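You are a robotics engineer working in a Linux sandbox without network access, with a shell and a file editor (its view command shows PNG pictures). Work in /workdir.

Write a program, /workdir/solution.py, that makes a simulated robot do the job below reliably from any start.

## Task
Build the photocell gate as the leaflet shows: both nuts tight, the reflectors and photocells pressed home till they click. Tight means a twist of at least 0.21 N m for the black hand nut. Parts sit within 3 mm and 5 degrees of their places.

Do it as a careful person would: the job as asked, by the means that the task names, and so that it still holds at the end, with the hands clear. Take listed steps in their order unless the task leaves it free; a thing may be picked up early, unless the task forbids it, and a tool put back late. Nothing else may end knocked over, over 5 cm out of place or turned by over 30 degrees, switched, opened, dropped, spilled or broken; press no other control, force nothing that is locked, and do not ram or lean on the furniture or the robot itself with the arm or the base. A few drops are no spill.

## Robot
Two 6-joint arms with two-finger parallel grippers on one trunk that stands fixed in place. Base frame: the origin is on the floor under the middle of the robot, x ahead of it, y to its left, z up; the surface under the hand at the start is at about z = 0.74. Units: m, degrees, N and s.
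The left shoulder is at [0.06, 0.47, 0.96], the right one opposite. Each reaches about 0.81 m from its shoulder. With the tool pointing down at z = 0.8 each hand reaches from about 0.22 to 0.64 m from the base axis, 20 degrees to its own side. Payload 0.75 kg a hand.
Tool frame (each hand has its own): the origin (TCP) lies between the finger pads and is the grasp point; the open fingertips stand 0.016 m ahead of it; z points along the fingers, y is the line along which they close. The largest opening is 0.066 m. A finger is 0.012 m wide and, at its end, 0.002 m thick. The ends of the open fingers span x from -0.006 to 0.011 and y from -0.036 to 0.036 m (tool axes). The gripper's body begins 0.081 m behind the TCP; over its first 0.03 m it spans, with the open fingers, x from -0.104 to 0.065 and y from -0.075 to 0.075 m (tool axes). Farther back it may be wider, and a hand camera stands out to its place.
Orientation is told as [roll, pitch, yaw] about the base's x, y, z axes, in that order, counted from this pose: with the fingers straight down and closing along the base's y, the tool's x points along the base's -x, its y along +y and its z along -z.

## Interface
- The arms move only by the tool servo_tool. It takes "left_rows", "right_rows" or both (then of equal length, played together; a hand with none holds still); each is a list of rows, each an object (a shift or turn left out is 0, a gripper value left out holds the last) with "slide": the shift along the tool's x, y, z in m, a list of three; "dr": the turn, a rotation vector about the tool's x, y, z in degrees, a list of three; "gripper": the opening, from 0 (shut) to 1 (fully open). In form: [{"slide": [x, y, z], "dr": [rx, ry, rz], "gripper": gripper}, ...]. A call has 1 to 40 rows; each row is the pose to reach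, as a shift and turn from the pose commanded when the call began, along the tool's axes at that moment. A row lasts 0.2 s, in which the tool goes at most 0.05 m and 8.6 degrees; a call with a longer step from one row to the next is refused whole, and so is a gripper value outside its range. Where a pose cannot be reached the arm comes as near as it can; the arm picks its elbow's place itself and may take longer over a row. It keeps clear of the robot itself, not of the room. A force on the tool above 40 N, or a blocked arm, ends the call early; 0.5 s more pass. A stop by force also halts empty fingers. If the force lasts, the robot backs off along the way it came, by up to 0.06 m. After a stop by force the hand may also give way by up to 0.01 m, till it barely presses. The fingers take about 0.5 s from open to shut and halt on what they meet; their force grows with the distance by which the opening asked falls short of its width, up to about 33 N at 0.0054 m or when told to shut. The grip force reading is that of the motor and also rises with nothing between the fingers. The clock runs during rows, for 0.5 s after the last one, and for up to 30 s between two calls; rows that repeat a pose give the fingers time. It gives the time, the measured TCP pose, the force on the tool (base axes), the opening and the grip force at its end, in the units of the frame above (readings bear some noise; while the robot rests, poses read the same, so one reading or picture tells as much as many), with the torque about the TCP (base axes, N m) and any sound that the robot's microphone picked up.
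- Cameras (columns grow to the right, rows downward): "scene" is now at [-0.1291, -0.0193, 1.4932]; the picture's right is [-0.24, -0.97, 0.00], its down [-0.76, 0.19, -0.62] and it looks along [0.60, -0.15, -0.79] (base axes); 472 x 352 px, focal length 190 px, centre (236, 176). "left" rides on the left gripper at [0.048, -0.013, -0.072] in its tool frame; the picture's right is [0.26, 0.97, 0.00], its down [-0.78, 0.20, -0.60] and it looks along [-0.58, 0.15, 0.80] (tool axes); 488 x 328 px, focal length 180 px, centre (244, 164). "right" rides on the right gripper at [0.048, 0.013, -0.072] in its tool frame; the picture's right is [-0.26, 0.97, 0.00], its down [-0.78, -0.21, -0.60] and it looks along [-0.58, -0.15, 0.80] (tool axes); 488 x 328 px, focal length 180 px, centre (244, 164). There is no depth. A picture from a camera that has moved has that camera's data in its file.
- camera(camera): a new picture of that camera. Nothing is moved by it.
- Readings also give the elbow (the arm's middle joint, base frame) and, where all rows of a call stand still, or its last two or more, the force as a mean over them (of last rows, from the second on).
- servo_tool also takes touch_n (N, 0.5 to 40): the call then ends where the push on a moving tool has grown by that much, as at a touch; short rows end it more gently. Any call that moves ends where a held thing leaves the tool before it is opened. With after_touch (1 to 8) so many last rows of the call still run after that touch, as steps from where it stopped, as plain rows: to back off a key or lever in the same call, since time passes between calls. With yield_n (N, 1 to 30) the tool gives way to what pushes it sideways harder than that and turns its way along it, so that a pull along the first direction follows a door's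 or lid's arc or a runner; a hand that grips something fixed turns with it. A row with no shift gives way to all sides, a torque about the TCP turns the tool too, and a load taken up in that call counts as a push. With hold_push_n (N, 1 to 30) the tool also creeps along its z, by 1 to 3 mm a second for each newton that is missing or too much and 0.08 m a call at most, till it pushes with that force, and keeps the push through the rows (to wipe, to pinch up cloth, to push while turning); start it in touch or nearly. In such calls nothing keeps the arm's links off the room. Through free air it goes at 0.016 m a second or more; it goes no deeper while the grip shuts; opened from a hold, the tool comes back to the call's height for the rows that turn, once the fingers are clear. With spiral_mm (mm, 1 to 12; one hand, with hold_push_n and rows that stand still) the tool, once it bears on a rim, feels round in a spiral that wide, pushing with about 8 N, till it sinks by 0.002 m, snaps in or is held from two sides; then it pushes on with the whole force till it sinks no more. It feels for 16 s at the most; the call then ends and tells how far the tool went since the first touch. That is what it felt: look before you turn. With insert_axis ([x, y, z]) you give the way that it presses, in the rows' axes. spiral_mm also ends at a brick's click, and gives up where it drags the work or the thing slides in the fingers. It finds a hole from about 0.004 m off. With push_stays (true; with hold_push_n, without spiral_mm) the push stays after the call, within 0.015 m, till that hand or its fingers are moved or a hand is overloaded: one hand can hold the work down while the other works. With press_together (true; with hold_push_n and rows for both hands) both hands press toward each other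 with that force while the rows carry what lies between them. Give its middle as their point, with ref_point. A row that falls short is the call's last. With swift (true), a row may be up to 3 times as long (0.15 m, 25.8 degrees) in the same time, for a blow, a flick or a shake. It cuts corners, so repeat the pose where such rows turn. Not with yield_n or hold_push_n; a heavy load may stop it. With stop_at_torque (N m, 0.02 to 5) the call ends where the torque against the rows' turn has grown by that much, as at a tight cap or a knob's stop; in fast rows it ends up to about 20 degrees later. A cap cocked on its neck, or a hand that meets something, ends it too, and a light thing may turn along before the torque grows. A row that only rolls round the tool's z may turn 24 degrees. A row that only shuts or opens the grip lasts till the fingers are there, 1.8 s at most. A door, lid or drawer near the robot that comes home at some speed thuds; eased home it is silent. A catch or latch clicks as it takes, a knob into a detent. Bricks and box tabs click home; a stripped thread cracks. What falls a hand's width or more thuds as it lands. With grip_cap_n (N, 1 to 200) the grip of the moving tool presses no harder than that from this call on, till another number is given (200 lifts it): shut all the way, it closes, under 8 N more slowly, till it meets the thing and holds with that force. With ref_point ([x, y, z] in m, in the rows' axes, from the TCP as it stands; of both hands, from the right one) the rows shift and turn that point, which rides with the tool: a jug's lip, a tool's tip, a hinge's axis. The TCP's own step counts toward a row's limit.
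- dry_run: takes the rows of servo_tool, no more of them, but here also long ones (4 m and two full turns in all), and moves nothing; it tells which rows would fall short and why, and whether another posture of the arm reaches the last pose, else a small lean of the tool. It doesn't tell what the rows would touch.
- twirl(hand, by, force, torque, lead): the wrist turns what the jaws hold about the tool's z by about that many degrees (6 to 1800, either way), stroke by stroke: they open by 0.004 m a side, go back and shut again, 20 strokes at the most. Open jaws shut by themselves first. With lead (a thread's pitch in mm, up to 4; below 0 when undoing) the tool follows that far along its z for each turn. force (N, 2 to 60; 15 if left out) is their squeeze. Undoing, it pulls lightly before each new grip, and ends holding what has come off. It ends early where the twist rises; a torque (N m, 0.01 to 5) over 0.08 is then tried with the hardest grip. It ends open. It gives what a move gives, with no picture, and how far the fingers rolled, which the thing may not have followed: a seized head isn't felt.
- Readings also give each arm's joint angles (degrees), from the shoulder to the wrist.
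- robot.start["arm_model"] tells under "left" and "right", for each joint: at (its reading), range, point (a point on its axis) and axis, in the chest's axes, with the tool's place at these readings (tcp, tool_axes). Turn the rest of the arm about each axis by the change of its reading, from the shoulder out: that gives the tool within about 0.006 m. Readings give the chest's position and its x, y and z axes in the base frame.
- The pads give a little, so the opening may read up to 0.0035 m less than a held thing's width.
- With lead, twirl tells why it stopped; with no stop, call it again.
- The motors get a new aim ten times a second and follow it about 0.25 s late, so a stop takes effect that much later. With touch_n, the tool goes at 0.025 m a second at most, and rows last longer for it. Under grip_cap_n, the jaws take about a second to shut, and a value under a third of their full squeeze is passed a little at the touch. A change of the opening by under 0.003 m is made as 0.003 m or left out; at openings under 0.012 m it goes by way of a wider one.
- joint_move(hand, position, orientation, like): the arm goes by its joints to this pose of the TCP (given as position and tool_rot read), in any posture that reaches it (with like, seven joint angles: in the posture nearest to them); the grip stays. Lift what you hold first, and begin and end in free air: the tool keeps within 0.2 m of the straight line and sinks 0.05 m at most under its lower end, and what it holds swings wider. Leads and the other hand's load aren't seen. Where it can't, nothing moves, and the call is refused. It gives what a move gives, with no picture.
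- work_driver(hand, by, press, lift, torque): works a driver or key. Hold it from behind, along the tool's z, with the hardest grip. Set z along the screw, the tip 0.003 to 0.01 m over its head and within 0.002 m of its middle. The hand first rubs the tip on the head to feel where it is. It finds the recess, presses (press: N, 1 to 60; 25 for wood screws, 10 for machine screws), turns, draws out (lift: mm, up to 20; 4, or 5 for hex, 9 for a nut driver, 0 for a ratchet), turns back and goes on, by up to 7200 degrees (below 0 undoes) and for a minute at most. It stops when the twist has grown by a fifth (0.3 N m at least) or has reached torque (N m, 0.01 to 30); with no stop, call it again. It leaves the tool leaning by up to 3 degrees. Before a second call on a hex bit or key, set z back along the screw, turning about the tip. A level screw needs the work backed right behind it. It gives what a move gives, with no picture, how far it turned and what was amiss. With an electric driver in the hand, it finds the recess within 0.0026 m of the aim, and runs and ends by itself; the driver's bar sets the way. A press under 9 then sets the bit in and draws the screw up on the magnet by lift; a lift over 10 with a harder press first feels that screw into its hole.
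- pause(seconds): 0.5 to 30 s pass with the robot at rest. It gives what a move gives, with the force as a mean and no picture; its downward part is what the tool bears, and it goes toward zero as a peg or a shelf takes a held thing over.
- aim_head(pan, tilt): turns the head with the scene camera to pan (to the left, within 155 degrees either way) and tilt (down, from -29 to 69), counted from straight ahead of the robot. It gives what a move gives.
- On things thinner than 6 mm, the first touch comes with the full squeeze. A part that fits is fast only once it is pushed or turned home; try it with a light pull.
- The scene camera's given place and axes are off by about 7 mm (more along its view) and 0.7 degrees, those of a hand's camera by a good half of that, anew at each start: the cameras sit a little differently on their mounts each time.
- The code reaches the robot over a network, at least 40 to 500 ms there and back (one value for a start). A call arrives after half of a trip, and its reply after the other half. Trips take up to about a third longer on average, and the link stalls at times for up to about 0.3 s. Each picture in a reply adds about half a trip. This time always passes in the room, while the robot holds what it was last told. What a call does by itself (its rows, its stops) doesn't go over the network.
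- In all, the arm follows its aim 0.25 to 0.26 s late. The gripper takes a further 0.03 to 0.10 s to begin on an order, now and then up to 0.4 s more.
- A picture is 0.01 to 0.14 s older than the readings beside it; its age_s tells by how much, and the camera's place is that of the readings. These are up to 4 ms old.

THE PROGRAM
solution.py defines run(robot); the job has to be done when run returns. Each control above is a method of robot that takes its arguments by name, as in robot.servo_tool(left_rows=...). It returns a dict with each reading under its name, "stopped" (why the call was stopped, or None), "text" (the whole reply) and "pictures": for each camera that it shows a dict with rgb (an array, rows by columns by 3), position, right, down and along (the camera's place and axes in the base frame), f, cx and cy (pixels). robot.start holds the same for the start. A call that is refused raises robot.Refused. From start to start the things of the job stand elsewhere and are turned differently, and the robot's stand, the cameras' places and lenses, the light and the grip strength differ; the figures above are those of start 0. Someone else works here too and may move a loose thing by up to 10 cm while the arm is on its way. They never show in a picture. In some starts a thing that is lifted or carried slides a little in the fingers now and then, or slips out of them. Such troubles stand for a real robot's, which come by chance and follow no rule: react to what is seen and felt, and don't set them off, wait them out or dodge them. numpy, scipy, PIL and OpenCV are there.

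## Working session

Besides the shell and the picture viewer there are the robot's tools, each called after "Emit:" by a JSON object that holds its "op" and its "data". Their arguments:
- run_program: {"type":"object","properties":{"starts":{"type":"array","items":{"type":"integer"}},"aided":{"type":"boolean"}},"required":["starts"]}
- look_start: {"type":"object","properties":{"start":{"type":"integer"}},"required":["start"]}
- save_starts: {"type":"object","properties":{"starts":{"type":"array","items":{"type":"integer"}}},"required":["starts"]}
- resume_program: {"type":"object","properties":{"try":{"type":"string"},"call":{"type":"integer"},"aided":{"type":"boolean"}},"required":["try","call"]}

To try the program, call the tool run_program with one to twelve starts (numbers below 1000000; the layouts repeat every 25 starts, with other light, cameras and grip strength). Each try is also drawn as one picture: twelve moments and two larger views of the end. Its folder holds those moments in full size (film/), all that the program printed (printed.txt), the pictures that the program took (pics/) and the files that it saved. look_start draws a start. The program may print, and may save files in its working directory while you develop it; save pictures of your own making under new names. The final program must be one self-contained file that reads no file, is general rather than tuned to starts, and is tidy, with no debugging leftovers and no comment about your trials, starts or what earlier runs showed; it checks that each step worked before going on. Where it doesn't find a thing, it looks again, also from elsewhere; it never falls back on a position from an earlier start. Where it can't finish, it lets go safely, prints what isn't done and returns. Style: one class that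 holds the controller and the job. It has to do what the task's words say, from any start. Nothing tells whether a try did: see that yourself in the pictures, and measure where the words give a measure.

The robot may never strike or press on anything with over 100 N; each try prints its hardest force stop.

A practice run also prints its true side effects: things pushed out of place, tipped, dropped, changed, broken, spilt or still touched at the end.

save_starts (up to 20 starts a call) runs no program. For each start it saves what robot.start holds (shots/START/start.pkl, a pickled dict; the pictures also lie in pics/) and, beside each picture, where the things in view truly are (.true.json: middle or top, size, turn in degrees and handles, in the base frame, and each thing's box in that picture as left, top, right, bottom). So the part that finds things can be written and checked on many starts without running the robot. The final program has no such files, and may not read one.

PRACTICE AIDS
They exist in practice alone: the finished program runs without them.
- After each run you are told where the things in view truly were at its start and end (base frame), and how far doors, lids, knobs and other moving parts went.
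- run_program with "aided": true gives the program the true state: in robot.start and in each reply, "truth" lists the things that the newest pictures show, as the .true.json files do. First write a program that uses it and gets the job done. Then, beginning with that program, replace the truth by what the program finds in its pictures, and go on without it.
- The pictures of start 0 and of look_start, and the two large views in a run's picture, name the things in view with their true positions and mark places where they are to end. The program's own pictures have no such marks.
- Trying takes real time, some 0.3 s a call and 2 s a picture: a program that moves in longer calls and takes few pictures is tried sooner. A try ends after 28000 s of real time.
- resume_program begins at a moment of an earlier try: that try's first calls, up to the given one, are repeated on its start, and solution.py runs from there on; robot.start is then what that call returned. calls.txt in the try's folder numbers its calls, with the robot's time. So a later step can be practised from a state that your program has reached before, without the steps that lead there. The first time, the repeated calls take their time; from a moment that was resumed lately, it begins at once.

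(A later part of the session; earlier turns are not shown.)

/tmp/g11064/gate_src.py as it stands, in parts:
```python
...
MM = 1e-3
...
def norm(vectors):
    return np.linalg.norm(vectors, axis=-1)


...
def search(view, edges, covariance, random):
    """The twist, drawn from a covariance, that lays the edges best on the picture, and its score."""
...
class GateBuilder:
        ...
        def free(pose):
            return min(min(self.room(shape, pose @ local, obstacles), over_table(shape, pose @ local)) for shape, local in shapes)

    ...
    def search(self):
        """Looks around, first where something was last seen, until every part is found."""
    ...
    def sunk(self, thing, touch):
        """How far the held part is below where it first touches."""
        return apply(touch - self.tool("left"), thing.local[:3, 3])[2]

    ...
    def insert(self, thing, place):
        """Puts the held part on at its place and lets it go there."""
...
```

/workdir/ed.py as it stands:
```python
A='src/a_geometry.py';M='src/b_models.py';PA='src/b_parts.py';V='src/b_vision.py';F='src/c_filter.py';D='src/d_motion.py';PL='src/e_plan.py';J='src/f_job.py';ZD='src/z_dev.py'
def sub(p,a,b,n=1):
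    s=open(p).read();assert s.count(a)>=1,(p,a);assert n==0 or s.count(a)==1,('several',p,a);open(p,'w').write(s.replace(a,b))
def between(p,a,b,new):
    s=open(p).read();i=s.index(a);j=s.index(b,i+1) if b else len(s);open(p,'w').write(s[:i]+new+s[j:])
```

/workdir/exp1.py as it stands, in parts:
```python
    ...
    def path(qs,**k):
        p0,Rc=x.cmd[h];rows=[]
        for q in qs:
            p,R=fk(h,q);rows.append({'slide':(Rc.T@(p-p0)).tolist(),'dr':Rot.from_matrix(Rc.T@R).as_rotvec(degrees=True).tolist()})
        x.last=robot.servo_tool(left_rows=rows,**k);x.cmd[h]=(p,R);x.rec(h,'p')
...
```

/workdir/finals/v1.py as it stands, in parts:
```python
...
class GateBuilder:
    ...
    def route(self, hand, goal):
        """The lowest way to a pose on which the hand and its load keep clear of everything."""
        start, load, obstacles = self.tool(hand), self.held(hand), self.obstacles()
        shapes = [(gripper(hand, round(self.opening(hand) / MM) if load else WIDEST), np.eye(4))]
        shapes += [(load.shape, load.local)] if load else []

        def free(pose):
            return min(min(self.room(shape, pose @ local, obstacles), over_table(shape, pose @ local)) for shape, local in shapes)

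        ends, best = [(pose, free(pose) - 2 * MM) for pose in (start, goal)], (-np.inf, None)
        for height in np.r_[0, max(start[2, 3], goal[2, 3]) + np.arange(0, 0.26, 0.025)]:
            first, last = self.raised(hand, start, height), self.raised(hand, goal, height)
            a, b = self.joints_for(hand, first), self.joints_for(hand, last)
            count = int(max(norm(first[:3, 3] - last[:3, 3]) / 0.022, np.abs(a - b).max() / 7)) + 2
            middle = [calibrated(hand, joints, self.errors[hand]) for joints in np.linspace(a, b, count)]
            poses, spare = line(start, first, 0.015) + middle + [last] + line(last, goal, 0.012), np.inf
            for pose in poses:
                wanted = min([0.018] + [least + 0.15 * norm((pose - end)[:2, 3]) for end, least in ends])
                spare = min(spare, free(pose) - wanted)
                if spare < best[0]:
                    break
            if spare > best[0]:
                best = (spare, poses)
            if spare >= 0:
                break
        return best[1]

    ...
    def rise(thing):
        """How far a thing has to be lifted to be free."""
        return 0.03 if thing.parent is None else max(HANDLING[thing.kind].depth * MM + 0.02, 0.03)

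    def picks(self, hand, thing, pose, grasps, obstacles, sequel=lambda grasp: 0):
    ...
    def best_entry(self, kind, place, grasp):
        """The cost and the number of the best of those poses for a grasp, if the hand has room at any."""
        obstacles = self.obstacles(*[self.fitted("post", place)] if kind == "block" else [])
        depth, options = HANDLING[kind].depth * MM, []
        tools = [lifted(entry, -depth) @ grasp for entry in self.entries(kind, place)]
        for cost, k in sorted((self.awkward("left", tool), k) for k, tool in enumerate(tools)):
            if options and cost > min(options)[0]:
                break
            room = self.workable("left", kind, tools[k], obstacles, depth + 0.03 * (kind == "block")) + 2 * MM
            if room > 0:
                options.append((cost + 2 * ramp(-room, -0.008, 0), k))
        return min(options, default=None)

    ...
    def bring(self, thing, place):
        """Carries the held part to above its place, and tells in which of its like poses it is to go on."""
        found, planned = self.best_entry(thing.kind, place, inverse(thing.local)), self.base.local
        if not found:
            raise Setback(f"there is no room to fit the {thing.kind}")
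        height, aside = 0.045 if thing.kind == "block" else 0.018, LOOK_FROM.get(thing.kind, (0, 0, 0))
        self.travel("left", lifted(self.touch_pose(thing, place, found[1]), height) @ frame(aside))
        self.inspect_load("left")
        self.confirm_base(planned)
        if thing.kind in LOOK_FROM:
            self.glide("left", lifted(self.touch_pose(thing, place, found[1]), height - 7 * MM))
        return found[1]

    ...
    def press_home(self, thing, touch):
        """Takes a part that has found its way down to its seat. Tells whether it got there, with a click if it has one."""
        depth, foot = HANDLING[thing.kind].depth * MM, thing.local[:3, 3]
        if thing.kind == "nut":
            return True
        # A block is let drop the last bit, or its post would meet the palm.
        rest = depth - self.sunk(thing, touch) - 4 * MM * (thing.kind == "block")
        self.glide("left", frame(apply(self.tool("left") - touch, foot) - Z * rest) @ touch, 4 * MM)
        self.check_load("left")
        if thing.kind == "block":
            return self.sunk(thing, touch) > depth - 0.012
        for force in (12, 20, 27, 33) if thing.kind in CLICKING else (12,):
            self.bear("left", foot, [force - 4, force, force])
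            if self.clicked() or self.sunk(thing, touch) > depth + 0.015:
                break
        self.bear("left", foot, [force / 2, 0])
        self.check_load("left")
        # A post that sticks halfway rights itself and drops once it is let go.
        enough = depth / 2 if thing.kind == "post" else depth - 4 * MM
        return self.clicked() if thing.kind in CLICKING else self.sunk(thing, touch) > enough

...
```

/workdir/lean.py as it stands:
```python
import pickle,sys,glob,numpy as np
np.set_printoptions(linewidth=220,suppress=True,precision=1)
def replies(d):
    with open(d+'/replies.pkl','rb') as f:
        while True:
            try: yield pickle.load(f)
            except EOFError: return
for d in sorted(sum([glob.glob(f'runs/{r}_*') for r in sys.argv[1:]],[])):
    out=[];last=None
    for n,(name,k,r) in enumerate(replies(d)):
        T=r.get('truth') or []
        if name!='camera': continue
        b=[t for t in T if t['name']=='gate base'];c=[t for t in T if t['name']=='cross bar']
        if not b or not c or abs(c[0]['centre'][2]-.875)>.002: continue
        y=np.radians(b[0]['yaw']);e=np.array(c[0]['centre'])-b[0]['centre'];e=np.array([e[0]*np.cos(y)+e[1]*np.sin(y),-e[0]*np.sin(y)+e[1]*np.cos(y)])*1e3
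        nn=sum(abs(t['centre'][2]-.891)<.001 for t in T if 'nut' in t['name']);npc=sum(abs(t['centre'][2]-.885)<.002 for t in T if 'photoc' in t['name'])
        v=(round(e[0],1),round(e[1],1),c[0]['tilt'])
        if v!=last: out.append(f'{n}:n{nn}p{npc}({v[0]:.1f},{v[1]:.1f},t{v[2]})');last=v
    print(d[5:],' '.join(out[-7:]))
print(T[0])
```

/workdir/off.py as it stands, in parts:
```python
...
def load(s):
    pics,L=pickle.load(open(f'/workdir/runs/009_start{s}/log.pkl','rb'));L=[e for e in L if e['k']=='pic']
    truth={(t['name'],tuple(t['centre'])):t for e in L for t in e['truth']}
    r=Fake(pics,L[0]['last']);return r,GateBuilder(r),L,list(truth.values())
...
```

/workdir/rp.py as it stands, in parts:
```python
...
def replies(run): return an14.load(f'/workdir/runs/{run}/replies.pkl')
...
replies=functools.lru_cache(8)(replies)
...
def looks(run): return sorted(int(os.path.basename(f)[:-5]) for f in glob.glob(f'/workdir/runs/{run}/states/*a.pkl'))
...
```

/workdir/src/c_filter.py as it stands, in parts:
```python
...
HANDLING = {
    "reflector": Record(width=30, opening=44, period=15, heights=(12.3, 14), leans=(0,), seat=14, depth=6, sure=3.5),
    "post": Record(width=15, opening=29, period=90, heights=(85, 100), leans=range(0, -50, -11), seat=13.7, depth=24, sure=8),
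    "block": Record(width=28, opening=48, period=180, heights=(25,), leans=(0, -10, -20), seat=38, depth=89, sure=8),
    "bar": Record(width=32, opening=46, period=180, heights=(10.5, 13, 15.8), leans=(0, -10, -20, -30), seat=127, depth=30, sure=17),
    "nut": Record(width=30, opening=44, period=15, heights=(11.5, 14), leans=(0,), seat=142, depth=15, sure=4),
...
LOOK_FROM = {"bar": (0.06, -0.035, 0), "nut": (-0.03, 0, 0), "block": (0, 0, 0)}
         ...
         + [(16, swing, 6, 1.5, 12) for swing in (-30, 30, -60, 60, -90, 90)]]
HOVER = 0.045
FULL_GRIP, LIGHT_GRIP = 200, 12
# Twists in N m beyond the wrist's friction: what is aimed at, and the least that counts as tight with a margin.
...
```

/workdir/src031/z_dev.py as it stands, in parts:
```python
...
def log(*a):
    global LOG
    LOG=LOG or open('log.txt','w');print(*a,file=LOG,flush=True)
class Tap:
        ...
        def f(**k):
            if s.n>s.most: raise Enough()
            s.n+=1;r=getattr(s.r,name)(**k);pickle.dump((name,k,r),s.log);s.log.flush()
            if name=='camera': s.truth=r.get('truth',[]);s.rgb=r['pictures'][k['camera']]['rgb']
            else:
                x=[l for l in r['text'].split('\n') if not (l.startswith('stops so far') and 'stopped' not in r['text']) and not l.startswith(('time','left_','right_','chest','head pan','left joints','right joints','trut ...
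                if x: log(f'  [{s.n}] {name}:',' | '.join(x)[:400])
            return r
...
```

Emit:
{"op": "run_program", "data": {"starts": [1001,1005,101,126,112,113,114,115,116,117,118,119], "aided": true}}

```text
start 1001: the program ran to its end; ended at 1341 s after 659 calls; force stops 1, the hardest at 42 N; side effects: none; picture: runs/032_start1001/film.png
truly, at the start (base frame, m): gate base middle [0.422, 0.052, 0.759], turned 20.0 degrees; gate post middle [0.56, 0.296, 0.816], turned -90.0 degrees; guide block middle [0.349, 0.241, 0.755], turned 87.0 degrees; gate post middle [0.56, 0.244, 0.816], turned -90.0 degrees; guide block middle [0.637, 0.348, 0.755], turned -159.0 degrees; cross bar middle [0.621, 0.037, 0.747], turned -82.0 degrees; black hand nut middle [0.417, -0.077, 0.748], turned 77.0 degrees; black hand nut middle [0.632, -0.378, 0.748], turned -100.0 degrees; barrel photocell middle [0.279, -0.337, 0.783], turned -83.0 degrees; reflector middle [0.712, -0.31, 0.747], turned 20.0 degrees; barrel photocell middle [0.374, -0.136, 0.783], turned 121.0 degrees; reflector middle [0.256, -0.17, 0.747], turned 51.0 degrees; barrel photocell middle [0.661, -0.349, 0.753], turned 92.0 degrees; reflector middle [0.473, -0.307, 0.747], turned 8.0 degrees
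truly, at the end (base frame, m): gate base middle [0.275, 0.111, 0.777], turned 88.0 degrees; gate post middle [0.337, 0.004, 0.761], turned -2.0 degrees; guide block middle [0.545, 0.486, 0.755], turned 92.0 degrees; gate post middle [0.343, 0.215, 0.761], turned 178.0 degrees; guide block middle [0.484, 0.381, 0.78], turned -100.0 degrees; cross bar middle [0.621, 0.037, 0.747], turned -82.0 degrees; black hand nut middle [0.417, -0.077, 0.748], turned 77.0 degrees; black hand nut middle [0.632, -0.378, 0.748], turned -100.0 degrees; barrel photocell middle [0.279, -0.337, 0.783], turned -83.0 degrees; barrel photocell middle [0.374, -0.136, 0.783], turned 121.0 degrees; barrel photocell middle [0.661, -0.349, 0.753], turned 92.0 degrees
Setback: the block does not go on
Setback: the block does not get down to the table
Setback: the base is not where it was
Setback: the base is not where it was
Setback: the base is not where it was
Setback: the base is not where it was
Setback: the base is not where it was
Setback: the base is not where it was
Setback: the base is not where it was
Setback: the base is not where it was
Setback: the base is not where it was
Setback: the base is not where it was
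Not done: the block at -108 mm from the middle of the base.
Not done: the block at 108 mm from the middle of the base.
Not done: the bar at 0 mm from the middle of the base.
Not done: the nut at -108 mm from the middle of the base.
Not done: the nut at 108 mm from the middle of the base.
Not done: the photocell at -52 mm from the middle of the base.
Not done: the photocell at 0 mm from the middle of the base.
Not done: the photocell at 52 mm from the middle of the base.
LEFT [('block', -108), ('block', 108), ('bar', 0), ('nut', -108), ('nut', 108), ('photocell', -52), ('photocell', 0), ('photocell', 52)] 659 calls cpu 74

start 1005: the program ran to its end; ended at 1599 s after 748 calls; force stops 0; side effects: none; picture: runs/032_start1005/film.png
truly, at the start (base frame, m): gate base middle [0.488, 0.024, 0.759], turned -95.0 degrees; gate post middle [0.56, 0.296, 0.816], turned -90.0 degrees; guide block middle [0.546, 0.395, 0.755], turned -52.0 degrees; gate post middle [0.56, 0.244, 0.816], turned -90.0 degrees; guide block middle [0.337, -0.026, 0.755], turned 42.0 degrees; cross bar middle [0.376, 0.27, 0.747], turned -26.0 degrees; black hand nut middle [0.292, -0.258, 0.748], turned -164.0 degrees; black hand nut middle [0.465, -0.298, 0.748], turned 61.0 degrees; barrel photocell middle [0.604, -0.03, 0.783], turned -62.0 degrees; reflector middle [0.513, -0.211, 0.747], turned 101.0 degrees; barrel photocell middle [0.589, 0.096, 0.783], turned 71.0 degrees; reflector middle [0.394, -0.229, 0.747], turned 148.0 degrees; barrel photocell middle [0.382, -0.146, 0.783], turned -151.0 degrees; reflector middle [0.575, -0.085, 0.747], turned -177.0 degrees
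truly, at the end (base frame, m): gate base middle [0.399, 0.244, 0.759], turned -73.0 degrees; gate post middle [0.367, 0.347, 0.825], turned -75.0 degrees; guide block middle [0.367, 0.347, 0.793], turned -75.0 degrees; gate post middle [0.431, 0.141, 0.825], turned -74.0 degrees; guide block middle [0.431, 0.14, 0.793], turned 106.0 degrees; cross bar middle [0.399, 0.243, 0.875], turned -73.0 degrees; black hand nut middle [0.43, 0.141, 0.891], turned -177.0 degrees; black hand nut middle [0.366, 0.346, 0.891], turned 63.0 degrees; barrel photocell middle [0.399, 0.243, 0.885], turned -16.0 degrees; reflector middle [0.384, 0.293, 0.761], turned 164.0 degrees; barrel photocell middle [0.383, 0.293, 0.885], turned 74.0 degrees; reflector middle [0.415, 0.194, 0.761], turned -163.0 degrees; barrel photocell middle [0.414, 0.194, 0.885], turned -117.0 degrees; reflector middle [0.399, 0.244, 0.761], turned -101.0 degrees
Setback: the fingers did not close well on the photocell
The gate is built.
LEFT [] 748 calls cpu 57

start 101: the program ran to its end; ended at 2159 s after 856 calls; force stops 0; side effects: none; picture: runs/032_start101/film.png
truly, at the start (base frame, m): gate base middle [0.422, 0.052, 0.759], turned 20.0 degrees; gate post middle [0.56, 0.296, 0.816], turned -90.0 degrees; guide block middle [0.349, 0.241, 0.755], turned 87.0 degrees; gate post middle [0.56, 0.244, 0.816], turned -90.0 degrees; guide block middle [0.637, 0.348, 0.755], turned -159.0 degrees; cross bar middle [0.621, 0.037, 0.747], turned -82.0 degrees; black hand nut middle [0.417, -0.077, 0.748], turned 77.0 degrees; black hand nut middle [0.632, -0.378, 0.748], turned -100.0 degrees; barrel photocell middle [0.279, -0.337, 0.783], turned -83.0 degrees; reflector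 middle [0.712, -0.31, 0.747], turned 20.0 degrees; barrel photocell middle [0.374, -0.136, 0.783], turned 121.0 degrees; reflector middle [0.256, -0.17, 0.747], turned 51.0 degrees; barrel photocell middle [0.661, -0.349, 0.753], turned 92.0 degrees; reflector middle [0.473, -0.307, 0.747], turned 8.0 degrees
truly, at the end (base frame, m): gate base middle [0.358, 0.269, 0.759], turned 85.0 degrees; gate post middle [0.348, 0.162, 0.825], turned -97.0 degrees; guide block middle [0.349, 0.162, 0.793], turned 83.0 degrees; gate post middle [0.366, 0.377, 0.825], turned -7.0 degrees; guide block middle [0.367, 0.377, 0.793], turned -97.0 degrees; cross bar middle [0.357, 0.269, 0.875], turned -95.0 degrees; black hand nut middle [0.366, 0.377, 0.891], turned 44.0 degrees; black hand nut middle [0.348, 0.162, 0.891], turned 176.0 degrees; barrel photocell middle [0.357, 0.269, 0.885], turned -26.0 degrees; reflector middle [0.353, 0.217, 0.761], turned 76.0 degrees; barrel photocell middle [0.361, 0.321, 0.885], turned 174.0 degrees; reflector middle [0.362, 0.321, 0.761], turned 140.0 degrees; barrel photocell middle [0.353, 0.217, 0.885], turned -80.0 degrees; reflector middle [0.358, 0.269, 0.761], turned 70.0 degrees
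Setback: the reflector is not where it was
The gate is built.
LEFT [] 856 calls cpu 84

start 126: the program ran to its end; ended at 1705 s after 793 calls; force stops 0; side effects: none; picture: runs/032_start126/film.png
truly, at the start (base frame, m): gate base middle [0.422, 0.052, 0.759], turned 20.0 degrees; gate post middle [0.56, 0.296, 0.816], turned -90.0 degrees; guide block middle [0.349, 0.241, 0.755], turned 87.0 degrees; gate post middle [0.56, 0.244, 0.816], turned -90.0 degrees; guide block middle [0.637, 0.348, 0.755], turned -159.0 degrees; cross bar middle [0.621, 0.037, 0.747], turned -82.0 degrees; black hand nut middle [0.417, -0.077, 0.748], turned 77.0 degrees; black hand nut middle [0.632, -0.378, 0.748], turned -100.0 degrees; barrel photocell middle [0.279, -0.337, 0.783], turned -83.0 degrees; reflector middle [0.712, -0.31, 0.747], turned 20.0 degrees; barrel photocell middle [0.374, -0.136, 0.783], turned 121.0 degrees; reflector middle [0.256, -0.17, 0.747], turned 51.0 degrees; barrel photocell middle [0.661, -0.349, 0.753], turned 92.0 degrees; reflector middle [0.473, -0.307, 0.747], turned 8.0 degrees
truly, at the end (base frame, m): gate base middle [0.368, 0.279, 0.759], turned 84.0 degrees; gate post middle [0.356, 0.172, 0.826], turned -98.0 degrees; guide block middle [0.356, 0.172, 0.793], turned 82.0 degrees; gate post middle [0.378, 0.386, 0.826], turned -8.0 degrees; guide block middle [0.379, 0.386, 0.793], turned -98.0 degrees; cross bar middle [0.366, 0.279, 0.875], turned -96.0 degrees; black hand nut middle [0.377, 0.386, 0.891], turned 112.0 degrees; black hand nut middle [0.355, 0.172, 0.891], turned 177.0 degrees; barrel photocell middle [0.366, 0.279, 0.886], turned -8.0 degrees; reflector middle [0.368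, 0.279, 0.761], turned 74.0 degrees; barrel photocell middle [0.371, 0.33, 0.886], turned 174.0 degrees; reflector middle [0.362, 0.227, 0.761], turned 152.0 degrees; barrel photocell middle [0.361, 0.227, 0.886], turned -142.0 degrees; reflector middle [0.373, 0.33, 0.761], turned 76.0 degrees
The gate is built.
LEFT [] 793 calls cpu 74

start 112: the program ran to its end; ended at 1926 s after 772 calls; force stops 0; side effects: none; picture: runs/032_start112/film.png
truly, at the start (base frame, m): gate base middle [0.392, 0.091, 0.759], turned -55.0 degrees; gate post middle [0.56, 0.296, 0.816], turned -90.0 degrees; guide block middle [0.629, 0.252, 0.755], turned 110.0 degrees; gate post middle [0.56, 0.244, 0.816], turned -90.0 degrees; guide block middle [0.562, 0.41, 0.755], turned 97.0 degrees; cross bar middle [0.58, 0.035, 0.747], turned -90.0 degrees; black hand nut middle [0.227, -0.122, 0.748], turned -126.0 degrees; black hand nut middle [0.311, -0.114, 0.748], turned -67.0 degrees; barrel photocell middle [0.459, -0.15, 0.783], turned -15.0 degrees; reflector middle [0.597, -0.389, 0.747], turned -111.0 degrees; barrel photocell middle [0.294, -0.311, 0.783], turned -2.0 degrees; reflector middle [0.397, -0.089, 0.747], turned 77.0 degrees; barrel photocell middle [0.642, -0.032, 0.783], turned -105.0 degrees; reflector middle [0.635, -0.17, 0.747], turned -133.0 degrees
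truly, at the end (base frame, m): gate base middle [0.341, 0.313, 0.759], turned -76.0 degrees; gate post middle [0.314, 0.418, 0.825], turned -79.0 degrees; guide block middle [0.368, 0.208, 0.793], turned 103.0 degrees; gate post middle [0.368, 0.208, 0.825], turned -78.0 degrees; guide block middle [0.314, 0.418, 0.793], turned 103.0 degrees; cross bar middle [0.341, 0.313, 0.875], turned -76.0 degrees; black hand nut middle [0.314, 0.418, 0.891], turned 100.0 degrees; black hand nut middle [0.368, 0.208, 0.891], turned -97.0 degrees; barrel photocell middle [0.353, 0.262, 0.885], turned 34.0 degrees; reflector middle [0.329, 0.363, 0.761], turned -37.0 degrees; barrel photocell middle [0.341, 0.313, 0.885], turned 57.0 degrees; reflector middle [0.354, 0.263, 0.761], turned 121.0 degrees; barrel photocell middle [0.328, 0.363, 0.885], turned -59.0 degrees; reflector middle [0.341, 0.313, 0.761], turned -43.0 degrees
The gate is built.
LEFT [] 772 calls cpu 67

start 113: the program ran to its end; ended at 1683 s after 748 calls; force stops 0; side effects: none; picture: runs/032_start113/film.png
truly, at the start (base frame, m): gate base middle [0.482, -0.007, 0.759], turned -86.0 degrees; gate post middle [0.56, 0.296, 0.816], turned -90.0 degrees; guide block middle [0.299, 0.234, 0.755], turned 145.0 degrees; gate post middle [0.56, 0.244, 0.816], turned -90.0 degrees; guide block middle [0.568, 0.392, 0.755], turned -26.0 degrees; cross bar middle [0.578, 0.073, 0.747], turned -90.0 degrees; black hand nut middle [0.644, -0.057, 0.748], turned -27.0 degrees; black hand nut middle [0.495, -0.219, 0.748], turned -99.0 degrees; barrel photocell middle [0.621, -0.156, 0.783], turned -47.0 degrees; reflector middle [0.55, -0.249, 0.747], turned 110.0 degrees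; barrel photocell middle [0.423, -0.285, 0.783], turned 103.0 degrees; reflector middle [0.336, -0.106, 0.747], turned -74.0 degrees; barrel photocell middle [0.395, 0.068, 0.783], turned -124.0 degrees; reflector middle [0.361, -0.251, 0.747], turned -85.0 degrees
truly, at the end (base frame, m): gate base middle [0.378, 0.355, 0.759], turned -75.0 degrees; gate post middle [0.35, 0.46, 0.825], turned -77.0 degrees; guide block middle [0.406, 0.251, 0.793], turned -78.0 degrees; gate post middle [0.406, 0.25, 0.825], turned -78.0 degrees; guide block middle [0.35, 0.46, 0.793], turned -77.0 degrees; cross bar middle [0.378, 0.355, 0.875], turned -75.0 degrees; black hand nut middle [0.349, 0.46, 0.891], turned 49.0 degrees; black hand nut middle [0.405, 0.25, 0.891], turned -107.0 degrees; barrel photocell middle [0.364, 0.406, 0.885], turned 43.0 degrees; reflector middle [0.365, 0.405, 0.761], turned -143.0 degrees; barrel photocell middle [0.378, 0.355, 0.885], turned 180.0 degrees; reflector middle [0.391, 0.305, 0.761], turned -45.0 degrees; barrel photocell middle [0.391, 0.305, 0.885], turned -105.0 degrees; reflector middle [0.378, 0.355, 0.761], turned 1.0 degrees
The gate is built.
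LEFT [] 748 calls cpu 67

start 114: the program ran to its end; ended at 1687 s after 735 calls; force stops 0; side effects: none; picture: runs/032_start114/film.png
truly, at the start (base frame, m): gate base middle [0.472, 0.033, 0.759], turned -91.0 degrees; gate post middle [0.56, 0.296, 0.816], turned -90.0 degrees; guide block middle [0.347, -0.008, 0.755], turned -157.0 degrees; gate post middle [0.56, 0.244, 0.816], turned -90.0 degrees; guide block middle [0.471, 0.419, 0.755], turned -72.0 degrees; cross bar middle [0.595, 0.053, 0.747], turned 77.0 degrees; black hand nut middle [0.388, -0.154, 0.748], turned -20.0 degrees; black hand nut middle [0.55, -0.387, 0.748], turned 50.0 degrees; barrel photocell middle [0.468, -0.153, 0.783], turned -145.0 degrees; barrel photocell middle [0.374, -0.083, 0.783], turned 131.0 degrees; barrel photocell middle [0.471, -0.353, 0.783], turned 157.0 degrees; reflector middle [0.679, -0.321, 0.747], turned -11.0 degrees
truly, at the end (base frame, m): gate base middle [0.356, 0.337, 0.759], turned -71.0 degrees; gate post middle [0.32, 0.439, 0.825], turned -73.0 degrees; guide block middle [0.391, 0.235, 0.793], turned -73.0 degrees; gate post middle [0.391, 0.235, 0.826], turned -73.0 degrees; guide block middle [0.32, 0.439, 0.793], turned -73.0 degrees; cross bar middle [0.355, 0.336, 0.875], turned -71.0 degrees; black hand nut middle [0.39, 0.234, 0.891], turned 2.0 degrees; black hand nut middle [0.319, 0.439, 0.891], turned 64.0 degrees; barrel photocell middle [0.355, 0.336, 0.886], turned -85.0 degrees; reflector middle [0.356, 0.337, 0.761], turned -65.0 degrees; barrel photocell middle [0.372, 0.287, 0.886], turned -179.0 degrees; reflector middle [0.373, 0.288, 0.761], turned -175.0 degrees; barrel photocell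 middle [0.338, 0.386, 0.886], turned -113.0 degrees; reflector middle [0.339, 0.386, 0.761], turned 69.0 degrees
The gate is built.
LEFT [] 735 calls cpu 62

start 115: the program ran to its end; ended at 1511 s after 687 calls; force stops 0; side effects: none; picture: runs/032_start115/film.png
truly, at the start (base frame, m): gate base middle [0.331, 0.11, 0.759], turned 94.0 degrees; gate post middle [0.56, 0.296, 0.816], turned -90.0 degrees; guide block middle [0.425, 0.232, 0.755], turned 159.0 degrees; gate post middle [0.56, 0.244, 0.816], turned -90.0 degrees; guide block middle [0.485, 0.268, 0.755], turned -177.0 degrees; cross bar middle [0.527, 0.071, 0.747], turned 95.0 degrees; black hand nut middle [0.489, -0.098, 0.748], turned 78.0 degrees; black hand nut middle [0.48, -0.383, 0.748], turned -103.0 degrees; barrel photocell middle [0.51, -0.243, 0.783], turned -117.0 degrees; reflector middle [0.445, -0.04, 0.747], turned 143.0 degrees; barrel photocell middle [0.492, -0.317, 0.783], turned 66.0 degrees; reflector middle [0.605, -0.013, 0.747], turned -96.0 degrees; barrel photocell middle [0.449, -0.17, 0.783], turned 32.0 degrees; reflector middle [0.674, -0.369, 0.747], turned -38.0 degrees
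truly, at the end (base frame, m): gate base middle [0.325, 0.273, 0.759], turned 91.0 degrees; gate post middle [0.323, 0.381, 0.825], turned -92.0 degrees; guide block middle [0.327, 0.165, 0.793], turned -91.0 degrees; gate post middle [0.327, 0.165, 0.825], turned -92.0 degrees; guide block middle [0.323, 0.381, 0.793], turned -91.0 degrees; cross bar middle [0.325, 0.273, 0.875], turned 91.0 degrees; black hand nut middle [0.326, 0.165, 0.891], turned 28.0 degrees; black hand nut middle [0.323, 0.381, 0.891], turned -152.0 degrees; barrel photocell middle [0.325, 0.273, 0.885], turned -54.0 degrees; reflector middle [0.326, 0.221, 0.761], turned 172.0 degrees; barrel photocell middle [0.324, 0.325, 0.885], turned 144.0 degrees; reflector middle [0.325, 0.273, 0.761], turned -65.0 degrees; barrel photocell middle [0.326, 0.221, 0.885], turned 65.0 degrees; reflector middle [0.324, 0.325, 0.761], turned 23.0 degrees
The gate is built.
LEFT [] 687 calls cpu 60

start 116: the program ran to its end; ended at 1515 s after 739 calls; force stops 0; side effects: none; picture: runs/032_start116/film.png
truly, at the start (base frame, m): gate base middle [0.451, -0.018, 0.759], turned -96.0 degrees; gate post middle [0.56, 0.296, 0.816], turned -90.0 degrees; guide block middle [0.367, 0.264, 0.755], turned 71.0 degrees; gate post middle [0.56, 0.244, 0.816], turned -90.0 degrees; guide block middle [0.45, 0.356, 0.755], turned 116.0 degrees; cross bar middle [0.618, 0.037, 0.747], turned -86.0 degrees; black hand nut middle [0.554, -0.392, 0.748], turned -92.0 degrees; black hand nut middle [0.292, -0.253, 0.748], turned 66.0 degrees; barrel photocell middle [0.496, -0.297, 0.783], turned -39.0 degrees; reflector middle [0.321, 0.031, 0.747], turned -71.0 degrees; barrel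 photocell middle [0.661, -0.276, 0.783], turned 118.0 degrees; reflector middle [0.495, -0.205, 0.747], turned 1.0 degrees; barrel photocell middle [0.282, -0.124, 0.783], turned 26.0 degrees; reflector middle [0.389, -0.267, 0.747], turned 53.0 degrees
truly, at the end (base frame, m): gate base middle [0.366, 0.341, 0.759], turned -79.0 degrees; gate post middle [0.344, 0.447, 0.825], turned -81.0 degrees; guide block middle [0.345, 0.447, 0.793], turned 100.0 degrees; gate post middle [0.386, 0.234, 0.825], turned -82.0 degrees; guide block middle [0.387, 0.235, 0.793], turned 99.0 degrees; cross bar middle [0.365, 0.341, 0.875], turned -79.0 degrees; black hand nut middle [0.344, 0.447, 0.891], turned -116.0 degrees; black hand nut middle [0.386, 0.234, 0.891], turned 40.0 degrees; barrel photocell middle [0.365, 0.341, 0.886], turned 47.0 degrees; reflector middle [0.376, 0.29, 0.761], turned -45.0 degrees; barrel photocell middle [0.354, 0.392, 0.886], turned -156.0 degrees; reflector middle [0.356, 0.392, 0.761], turned 44.0 degrees; barrel photocell middle [0.375, 0.29, 0.886], turned 52.0 degrees; reflector middle [0.366, 0.341, 0.761], turned 123.0 degrees
Setback: the reflector is not where it was
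Setback: the reflector is not where it was
The gate is built.
LEFT [] 739 calls cpu 60

start 117: the program ran to its end; ended at 2144 s after 826 calls; force stops 0; side effects: none; picture: runs/032_start117/film.png
truly, at the start (base frame, m): gate base middle [0.418, -0.085, 0.759], turned -167.0 degrees; gate post middle [0.61, 0.296, 0.816], turned -90.0 degrees; guide block middle [0.485, 0.34, 0.755], turned 115.0 degrees; gate post middle [0.61, 0.244, 0.816], turned -90.0 degrees; guide block middle [0.467, 0.083, 0.755], turned 60.0 degrees; cross bar middle [0.636, 0.043, 0.747], turned -74.0 degrees; black hand nut middle [0.529, -0.277, 0.748], turned -131.0 degrees; black hand nut middle [0.582, -0.385, 0.748], turned -149.0 degrees; barrel photocell middle [0.779, -0.302, 0.783], turned -24.0 degrees; reflector middle [0.416, -0.272, 0.747], turned 86.0 degrees; barrel photocell middle [0.674, -0.38, 0.783], turned 150.0 degrees; reflector middle [0.58, -0.2, 0.747], turned 17.0 degrees; barrel photocell middle [0.672, -0.284, 0.783], turned -150.0 degrees; reflector middle [0.511, 0.179, 0.747], turned 11.0 degrees
truly, at the end (base frame, m): gate base middle [0.326, 0.253, 0.759], turned 109.0 degrees; gate post middle [0.29, 0.355, 0.825], turned -162.0 degrees; guide block middle [0.362, 0.151, 0.793], turned 107.0 degrees; gate post middle [0.362, 0.151, 0.825], turned 107.0 degrees; guide block middle [0.29, 0.355, 0.793], turned 108.0 degrees; cross bar middle [0.326, 0.253, 0.875], turned -71.0 degrees; black hand nut middle [0.362, 0.151, 0.891], turned -98.0 degrees; black hand nut middle [0.29, 0.355, 0.891], turned -118.0 degrees; barrel photocell middle [0.308, 0.302, 0.885], turned 8.0 degrees; reflector middle [0.326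, 0.253, 0.761], turned 134.0 degrees; barrel photocell middle [0.326, 0.253, 0.885], turned -135.0 degrees; reflector middle [0.308, 0.302, 0.761], turned 95.0 degrees; barrel photocell middle [0.343, 0.204, 0.885], turned -71.0 degrees; reflector middle [0.343, 0.204, 0.761], turned -1.0 degrees
The gate is built.
LEFT [] 826 calls cpu 70

start 118: the program ran to its end; ended at 1622 s after 777 calls; force stops 0; side effects: none; picture: runs/032_start118/film.png
truly, at the start (base frame, m): gate base middle [0.374, 0.063, 0.759], turned -152.0 degrees; gate post middle [0.56, 0.296, 0.816], turned -90.0 degrees; guide block middle [0.411, 0.313, 0.755], turned 39.0 degrees; gate post middle [0.56, 0.244, 0.816], turned -90.0 degrees; guide block middle [0.474, -0.144, 0.755], turned 116.0 degrees; cross bar middle [0.58, 0.035, 0.747], turned -90.0 degrees; black hand nut middle [0.478, -0.074, 0.748], turned 164.0 degrees; black hand nut middle [0.412, -0.233, 0.748], turned -129.0 degrees; barrel photocell middle [0.48, -0.246, 0.783], turned -90.0 degrees; reflector middle [0.643, -0.059, 0.747], turned 87.0 degrees; barrel photocell middle [0.679, -0.185, 0.783], turned -23.0 degrees; reflector middle [0.493, -0.393, 0.747], turned 66.0 degrees; barrel photocell middle [0.539, -0.206, 0.783], turned -5.0 degrees; reflector middle [0.484, -0.3, 0.747], turned -108.0 degrees
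truly, at the end (base frame, m): gate base middle [0.365, 0.279, 0.759], turned -102.0 degrees; gate post middle [0.342, 0.174, 0.825], turned -104.0 degrees; guide block middle [0.388, 0.385, 0.793], turned 76.0 degrees; gate post middle [0.387, 0.385, 0.825], turned -14.0 degrees; guide block middle [0.342, 0.174, 0.793], turned -104.0 degrees; cross bar middle [0.363, 0.279, 0.875], turned -102.0 degrees; black hand nut middle [0.386, 0.385, 0.891], turned 51.0 degrees; black hand nut middle [0.341, 0.174, 0.891], turned 173.0 degrees; barrel photocell middle [0.374, 0.33, 0.885], turned -22.0 degrees; reflector middle [0.365, 0.279, 0.761], turned 135.0 degrees; barrel photocell middle [0.352, 0.229, 0.885], turned 26.0 degrees; reflector middle [0.354, 0.228, 0.761], turned 130.0 degrees; barrel photocell middle [0.363, 0.279, 0.885], turned 54.0 degrees; reflector middle [0.376, 0.33, 0.761], turned -74.0 degrees
The gate is built.
LEFT [] 777 calls cpu 59

start 119: the program ran to its end; ended at 1548 s after 737 calls; force stops 0; side effects: none; picture: runs/032_start119/film.png
truly, at the start (base frame, m): gate base middle [0.391, 0.102, 0.759], turned 178.0 degrees; gate post middle [0.56, 0.296, 0.816], turned -90.0 degrees; guide block middle [0.399, 0.217, 0.755], turned 73.0 degrees; gate post middle [0.56, 0.244, 0.816], turned -90.0 degrees; guide block middle [0.432, 0.307, 0.755], turned -43.0 degrees; cross bar middle [0.6, 0.053, 0.747], turned -106.0 degrees; black hand nut middle [0.419, -0.327, 0.748], turned -72.0 degrees; black hand nut middle [0.475, -0.231, 0.748], turned -34.0 degrees; barrel photocell middle [0.412, -0.017, 0.783], turned -102.0 degrees; reflector middle [0.5, -0.015, 0.747], turned 134.0 degrees; barrel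 photocell middle [0.441, -0.1, 0.783], turned 14.0 degrees; reflector middle [0.354, 0.013, 0.747], turned -106.0 degrees; barrel photocell middle [0.628, -0.172, 0.783], turned 170.0 degrees; reflector middle [0.499, -0.343, 0.747], turned 4.0 degrees
truly, at the end (base frame, m): gate base middle [0.365, 0.274, 0.759], turned -120.0 degrees; gate post middle [0.312, 0.181, 0.825], turned -123.0 degrees; guide block middle [0.312, 0.181, 0.793], turned 58.0 degrees; gate post middle [0.419, 0.368, 0.825], turned -32.0 degrees; guide block middle [0.419, 0.368, 0.793], turned -122.0 degrees; cross bar middle [0.365, 0.274, 0.875], turned 60.0 degrees; black hand nut middle [0.312, 0.181, 0.891], turned -17.0 degrees; black hand nut middle [0.419, 0.368, 0.891], turned 9.0 degrees; barrel photocell middle [0.365, 0.274, 0.885], turned -74.0 degrees; reflector middle [0.365, 0.274, 0.761], turned 179.0 degrees; barrel photocell middle [0.39, 0.319, 0.885], turned 43.0 degrees; reflector middle [0.391, 0.319, 0.761], turned -77.0 degrees; barrel photocell middle [0.339, 0.229, 0.885], turned -130.0 degrees; reflector middle [0.339, 0.229, 0.761], turned 63.0 degrees
The gate is built.
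LEFT [] 737 calls cpu 74
```

```bash
cd /workdir && awk '/checkpoint post108/{f=1} f' runs/032_start1001/log.txt | cut -c1-250 | head -48
```

```text
[242 420s] checkpoint post108_242
[242 420s] pick left post (576,295,745 y89 t0) lean 0
[253 436s]   holds 14.0 in hand off [-0.6  0.3  0.3  0.8  0.6 -0.1] 0.92 0.51
[262 450s]     settle 5 [-3.1 -0.7 -2. ] -> [-1.2  0.9  0.7]
[262 450s]   lined up [0. 0.] post est [108.9   0.7 112.7] z-axis [ 0.  -0.4] yaw -0.4 fit 0.92 0.61 0.64 TRUE [105.   2. 118.] tilt 1 yaw 0
[266 455s]   feel_in True sunk 10.1
[268 458s]     bear 12 w 0 moved [-0.5  0.4 -2.9] foot [108.6  -0.2  11.4] [0.7, -0.2, 5.2]
[269 458s]     bear 0 w 0 moved [-0.1  0.  -0. ] foot [108.6  -0.3  11.4] [-1.6, 0.6, -2.5]
[269 458s]   press_home True sunk 26.3
[273 463s]   accept? post est [109.1   0.3  80.9] z-axis [0.7 0. ] yaw -0.3 fit 0.80 0.79 0.85 TRUE [108.   0.  85.] tilt 0 yaw 0
[273 463s] DONE post 108
[274 465s] checkpoint block-108_274
[274 465s] pick left block (654,346,740 y110 t0) lean 10
[281 479s]     settle 5 [-2.4 -4.   1.8] -> [-3.2  0.2 -1.3]
[287 487s]   SLID block [-1.6  0.2 -1.4 -0.8 -0.  -0.3] 1 0.80 0.95
[287 487s]   holds 27.0 in hand off [-2.8  0.2 -2.3 -0.8 -0.2 -0.3] 0.80 0.95
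[292 497s]     settle 0 [ 0.6  0.1 -1.9] -> [ 0.6  0.1 -1.9]
[292 497s]   lined up [0. 0.] block est [-108.    -0.6  147.6] z-axis [-0.1 -0.4] yaw -0.2 fit 0.77 0.97 0.82 TRUE [-109.   -2.  149.] tilt 1 yaw 0
[297 503s]   feel_in True sunk 9.5
[298 508s]   press_home False sunk 76.0
[304 520s]     settle 3 [-1.8  0.3 -3.1] -> [-0.3  0.4  0.1]
[304 520s]   lined up [0. 0.] block est [-107.7    0.3  145.6] z-axis [-0.2 -0. ] yaw 0.3 fit 0.76 0.97 0.82 TRUE [-109.    0.  150.] tilt 1 yaw 0
[308 528s]     bear 12 w 2 moved [-3.6  2.1 -3.5] foot [-110.9   -3.9  119.5] [4.0, -0.4, 3.1]
[309 529s]   feel_in True sunk 10.8
[310 534s]   press_home False sunk 76.2
[315 544s]     settle 2 [ 1.6 -1.  -2.4] -> [ 0.7 -0.2 -1.9]
[315 544s]   lined up [-1.2 -0.1] block est [-108.2   -2.   147.6] z-axis [-0.3 -0.4] yaw 0.2 fit 0.77 0.97 0.82 TRUE [-110.   -4.  149.] tilt 1 yaw 0
[318 551s]     bear 12 w 2 moved [-4.8  2.6 -4. ] foot [-110.2   -5.5  121.4] [9.0, -2.0, -2.9]
[320 553s]   feel_in True sunk 8.9
[321 558s]   press_home False sunk 76.0
SETBACK the block does not go on
[324 567s]   SLID block [-7.8 -0.1 -2.2  1.2 69.  -1.9] 1 0.73 0.55
  [326] servo_tool: stops so far: 1, the hardest at 42 N | stopped in row 39 (left hand): the force on the tool passed its limit at 42 N (the readings are from after the stop); the commanded pose is now the measured one
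SETBACK the block does not get down to the table
[330 603s]   SLID block [-1.4  0.2 -1.  -1.4 10.5  0.6] 1 0.87 0.84
[335 610s]   put at (485,383,780 y170 t90) now (486,383,780 y-95 t90) 0.98 0.91
[336 612s] checkpoint block-108_336
[336 612s] pick left block (582,461,740 y-1 t0) lean 0
[346 626s]   holds 27.0 in hand off [-0.3  0.1 -0.9 -0.2 -0.9 -0.2] 0.85 0.96
SETBACK the base is not where it was
[355 646s]   put at (580,480,740 y1 t0) now (580,481,740 y1 t0) 0.85 0.97
[355 646s] search ['base']
[489 1050s] searched ['base'] bas(342,273,742 y-90 t0)t-22 bar(631,32,740 y98 t0)t3 blo(576,479,740 y1 t0)t3 blo(482,381,780 y-114 t90)t3 pho(286,-340,740 y0 t0)t3 nut(426,-81,740 y2 t0)t3 nut(639,-384,740 y3 t0)t3 pho(382,-139,740 y-2 t0)t3 pho(626,
[490 1051s] checkpoint block-108_490
[490 1051s] pick left block (576,479,740 y1 t0) lean 0
[499 1068s]   holds 27.0 in hand off [-1.6  0.2 -0.9 -0.5 -1.1 -0.3] 0.87 0.97
SETBACK the base is not where it was
[508 1088s]   put at (560,480,740 y1 t0) now (560,482,740 y1 t0) 0.83 0.98
```

```bash
cd /workdir && cat > /tmp/bl.py <<'E'
import glob,re,pickle,numpy as np
np.set_printoptions(linewidth=220,suppress=True,precision=1)
rows=[]
for d in sorted(glob.glob('runs/02[67]_*')+glob.glob('runs/03[02]_*')):
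    M={}
    with open(d+'/moves.pkl','rb') as f:
        while True:
            try: m=pickle.load(f);M[m[0]]=m
            except EOFError: break
    kind=None
    for l in open(d+'/log.txt'):
        m=re.search(r'pick left (\w+) .* lean (\d+)',l)
        if m: kind,lean=m[1],int(m[2])
        m=re.search(r'in hand off \[(.*?)\]',l)
        if m: off=np.array(m[1].split(),float)
        m=re.search(r'^\[(\d+) .*press_home (\w+) sunk ([\d.]+)',l)
        if m and kind=='block': rows.append((lean,float(m[3]),off[0],off[2],M[int(m[1])][6][2],d[5:]))
for lean in sorted({r[0] for r in rows}):
    R=sorted(r for r in rows if r[0]==lean);print('lean',lean,len(R),' '.join('%.0f(x%.0f z%.0f F%.0f)'%r[1:5] for r in (R if len(R)<16 else R[:10]+R[-3:])))
E
python3 /tmp/bl.py; python3 - <<'E'
import sys;sys.path.insert(0,'/workdir')
from rp import *
for n in [n for n in looks('032_start1001') if 312<=n<=333]:
    c,k,r=replies('032_start1001')[n];print(n,[(t['name'][-5:],t['centre'],t['tilt']) for t in r['truth'] if t['name'] in('gate base','gate post')])
E
```

```text
lean 0 77 77(x-2 z-2 F21) 78(x1 z-1 F14) 79(x-0 z-0 F14) 79(x1 z0 F12) 80(x-0 z-0 F9) 80(x-0 z-0 F20) 80(x-1 z-1 F11) 80(x0 z-1 F21) 80(x-2 z0 F10) 80(x0 z0 F13) 84(x-1 z3 F3) 84(x0 z1 F5) 85(x-2 z2 F5)
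lean 10 7 76(x-3 z-2 F32) 76(x-3 z-2 F32) 76(x-3 z-2 F34) 80(x-2 z1 F16) 80(x-2 z1 F14) 81(x-2 z1 F16) 81(x-1 z1 F8)
lean 12 1 81(x8 z8 F4)
lean 20 7 83(x-2 z-1 F5) 84(x-2 z-1 F2) 84(x-0 z0 F4) 84(x-2 z-0 F3) 85(x-0 z-2 F3) 86(x-2 z-2 F2) 86(x-0 z-1 F3)
313 [(' base', [0.331, 0.274, 0.759], 0), (' post', [0.331, 0.166, 0.825], 0), (' post', [0.331, 0.382, 0.825], 0)]
324 [(' base', [0.369, 0.271, 0.78], 90), (' post', [0.449, 0.173, 0.778], 92), (' post', [0.422, 0.384, 0.78], 90)]
330 [(' base', [0.275, 0.111, 0.777], 106), (' post', [0.337, 0.004, 0.761], 104), (' post', [0.343, 0.215, 0.761], 104)]
```

```bash
cd /workdir && python3 - <<'E'
from ed import *
sub(F,'''HOVER = 0.045
''','''HOVER, STUD = 0.045, 0.03
''')
sub(J,'''        # A block is let drop the last bit, or its post would meet the palm.
        rest = depth - self.sunk(thing, touch) - 4 * MM * (thing.kind == "block")
''','''        # A block is let slide the last bit by itself, or its post would meet the palm.
        rest = depth - self.sunk(thing, touch) - 0.013 * (thing.kind == "block")
''')
sub(J,'''            return self.sunk(thing, touch) > depth - 0.012
''','''            return self.sunk(thing, touch) > depth / 2
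''')
sub(J,'''height, aside = 0.045 if thing.kind == "block" else 0.018, LOOK_FROM''','''height, aside = STUD + 0.015 if thing.kind == "block" else 0.018, LOOK_FROM''')
sub(PL,'''        return 0.03 if thing.parent is None else max(HANDLING[thing.kind].depth * MM + 0.02, 0.03)
''','''        depth = HANDLING[thing.kind].depth * MM + STUD * (thing.kind == "block") if thing.parent else 0
        return max(depth + 0.02, 0.03)
''')
sub(PL,'''depth + 0.03 * (kind == "block"))''','''depth + STUD * (kind == "block"))''')
sub(D,'''        ends, best = [(pose, free(pose) - 2 * MM) for pose in (start, goal)], (-np.inf, None)
''','''        # The room that is asked for grows with the way from either end; an end that is hemmed in is left straight upward.
        ends = [(pose, free(pose) - 2 * MM, 0.15 if free(pose) > 0 else 3) for pose in (start, goal)]
        best = (-np.inf, None)
''')
sub(D,'''[least + 0.15 * norm((pose - end)[:2, 3]) for end, least in ends]''','''[least + growth * norm((pose - end)[:2, 3]) for end, least, growth in ends]''')
E
python3 lean.py 032 | cut -c1-260
```

```text
032_start1001 
032_start1005 533:n1p0(0.3,1.0,t0) 540:n1p0(1.0,-0.3,t0) 554:n1p0(0.3,1.0,t0) 561:n1p0(1.0,-0.3,t0) 573:n2p0(0.3,1.0,t0) 638:n2p1(0.0,0.0,t0) 747:n2p3(1.0,-0.3,t0)
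032_start101 460:n0p0(-0.1,1.0,t0) 504:n0p0(0.9,1.1,t0) 521:n0p0(-0.1,1.0,t0) 676:n2p0(0.0,0.0,t0) 737:n2p1(-0.1,1.0,t0)
032_start112 409:n0p0(-1.2,-0.7,t0) 451:n0p0(-0.2,-1.0,t0) 510:n1p0(0.0,0.0,t0) 566:n1p0(-0.2,-1.0,t0) 597:n1p0(0.0,0.0,t0)
032_start113 460:n0p0(-1.0,0.3,t0) 606:n2p0(0.0,0.0,t0) 676:n2p1(0.3,1.0,t0) 678:n2p1(-0.4,2.2,t1) 681:n2p1(0.0,0.0,t0) 703:n2p2(0.3,1.0,t0) 747:n2p3(0.0,0.0,t0)
032_start114 442:n0p0(-0.9,0.3,t0) 461:n1p0(0.0,0.0,t0) 560:n1p0(0.3,0.9,t0) 572:n2p0(0.0,0.0,t1) 636:n1p1(0.6,-1.3,t1) 687:n2p2(-0.3,-0.9,t1) 734:n2p3(0.6,-1.3,t1)
032_start115 363:n0p0(0.0,-0.0,t0) 381:n0p0(-0.0,-1.0,t0) 422:n1p0(0.0,-0.0,t0) 474:n1p0(-0.0,-1.0,t0) 484:n1p0(0.0,-0.0,t0) 491:n1p0(-0.0,-1.0,t0) 521:n1p0(0.0,-0.0,t0)
032_start116 410:n0p0(-1.2,-0.8,t0) 428:n0p0(-1.0,0.2,t0) 465:n1p0(0.0,0.0,t0) 570:n1p0(-0.2,-1.0,t0) 577:n1p0(0.0,0.0,t0) 589:n2p0(-0.2,-1.0,t0) 738:n2p3(-0.2,-1.0,t1)
032_start117 435:n0p0(0.0,-0.0,t0) 604:n1p0(-0.6,1.3,t0) 652:n2p0(-0.9,0.3,t0) 763:n2p2(0.0,-0.0,t0)
032_start118 578:n1p0(-1.0,-0.2,t0) 585:n1p0(0.2,-1.0,t0) 592:n1p0(-0.0,0.0,t0) 599:n1p0(-0.8,-1.2,t0) 606:n1p0(-0.0,0.0,t0) 675:n2p1(0.2,-1.0,t0) 776:n2p3(0.4,-2.0,t1)
032_start119 401:n0p0(-0.9,-0.5,t0) 490:n0p0(-0.0,0.0,t0) 502:n1p0(0.5,-0.9,t0) 572:n1p0(-0.0,0.0,t0)
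032_start126 450:n0p0(-0.1,1.0,t0) 460:n0p0(0.9,1.1,t0) 595:n1p0(-0.1,1.0,t0) 602:n1p0(0.0,0.0,t0) 636:n1p0(-0.1,1.0,t0) 679:n2p1(-0.1,1.0,t1) 723:n2p2(-0.2,2.0,t1)
{'name': 'gate base', 'centre': [0.368, 0.279, 0.759], 'size': [0.27, 0.08, 0.038], 'yaw': 84.0, 'tilt': 0, 'foot_top_z': [0.74, 0.778]}
```

```bash
cd /workdir && grep "checkpoint \(bar\|nut\|photo\)\|TIGHT\|press_home" runs/032_start126/log.txt | cut -c1-60 | tail -17 | tr '\n' '|'; echo; grep "bear" runs/032_start126/log.txt | tail -12 | cut -c1-130
```

```text
[265 481s]   press_home True sunk 25.8|[292 531s]   press_home True sunk 79.9|[321 588s]   press_home True sunk 80.9|[326 596s] checkpoint bar0_326|[400 723s]   press_home True sunk 29.2|[405 730s] checkpoint nut-108_405|[445 809s]   press_home True sunk 5.6|[520 1067s]   TIGHT 0.38 [(0.11, 65.5), (0.13, 65.5), (0.17,|[522 1070s] checkpoint nut108_522|[559 1144s]   press_home True sunk 4.1|[630 1404s]   TIGHT 0.38 [(0.11, 66.0), (0.11, 66.0), (0.16,|[632 1408s] checkpoint photocell-52_632|[675 1487s]   press_home True sunk 41.2|[680 1493s] checkpoint photocell0_680|[719 1564s]   press_home True sunk 40.9|[724 1571s] checkpoint photocell52_724|[788 1696s]   press_home True sunk 41.2|
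[388 708s]     bear 12 w 4 moved [ 0.  -0.1 -0.5] foot [  1.5   0.9 155.7] [2.8, -0.7, 9.8]
[399 722s]     bear 12 w 0 moved [ 0.   0.  -0.2] foot [  1.5   0.9 126.9] [1.9, -0.9, 9.1]
[400 723s]     bear 0 w 0 moved [-0.2  0.1 -0. ] foot [  1.5   0.7 126.9] [4.5, -2.4, -3.1]
[673 1485s]     bear 12 w 0 moved [-0.4 -0.2 -1.3] foot [-50.6   1.5 102.3] [4.5, -3.7, 10.4]
[674 1486s]     bear 20 w 0 moved [-0.8 -0.  -1.1] foot [-50.5   0.7 101.1] [3.8, -1.6, 19.5]
[675 1487s]     bear 0 w 0 moved [-0.  -0.2 -0. ] foot [-50.3   0.7 101.1] [5.1, -1.4, -0.2]
[717 1562s]     bear 12 w 0 moved [-0.4  0.4 -0.4] foot [  0.7   2.1 102.4] [2.0, -0.8, 10.2]
[718 1563s]     bear 20 w 0 moved [-0.3 -0.2 -1.3] foot [  1.    1.8 101.1] [4.9, -3.2, 20.0]
[719 1564s]     bear 0 w 0 moved [-0.2 -0.3  0.1] foot [  1.3   1.6 101.2] [2.7, -1.5, -2.2]
[786 1694s]     bear 12 w 0 moved [ 0.   0.1 -1. ] foot [ 53.5   0.9 102.1] [2.8, -2.6, 10.5]
[787 1695s]     bear 20 w 0 moved [ 0.1 -0.2 -1.4] foot [ 53.6   1.  100.7] [2.3, -3.9, 19.0]
[788 1696s]     bear 0 w 0 moved [-0.1 -0.3  0.1] foot [ 53.9   0.9 100.8] [-0.2, 0.4, -2.6]
```

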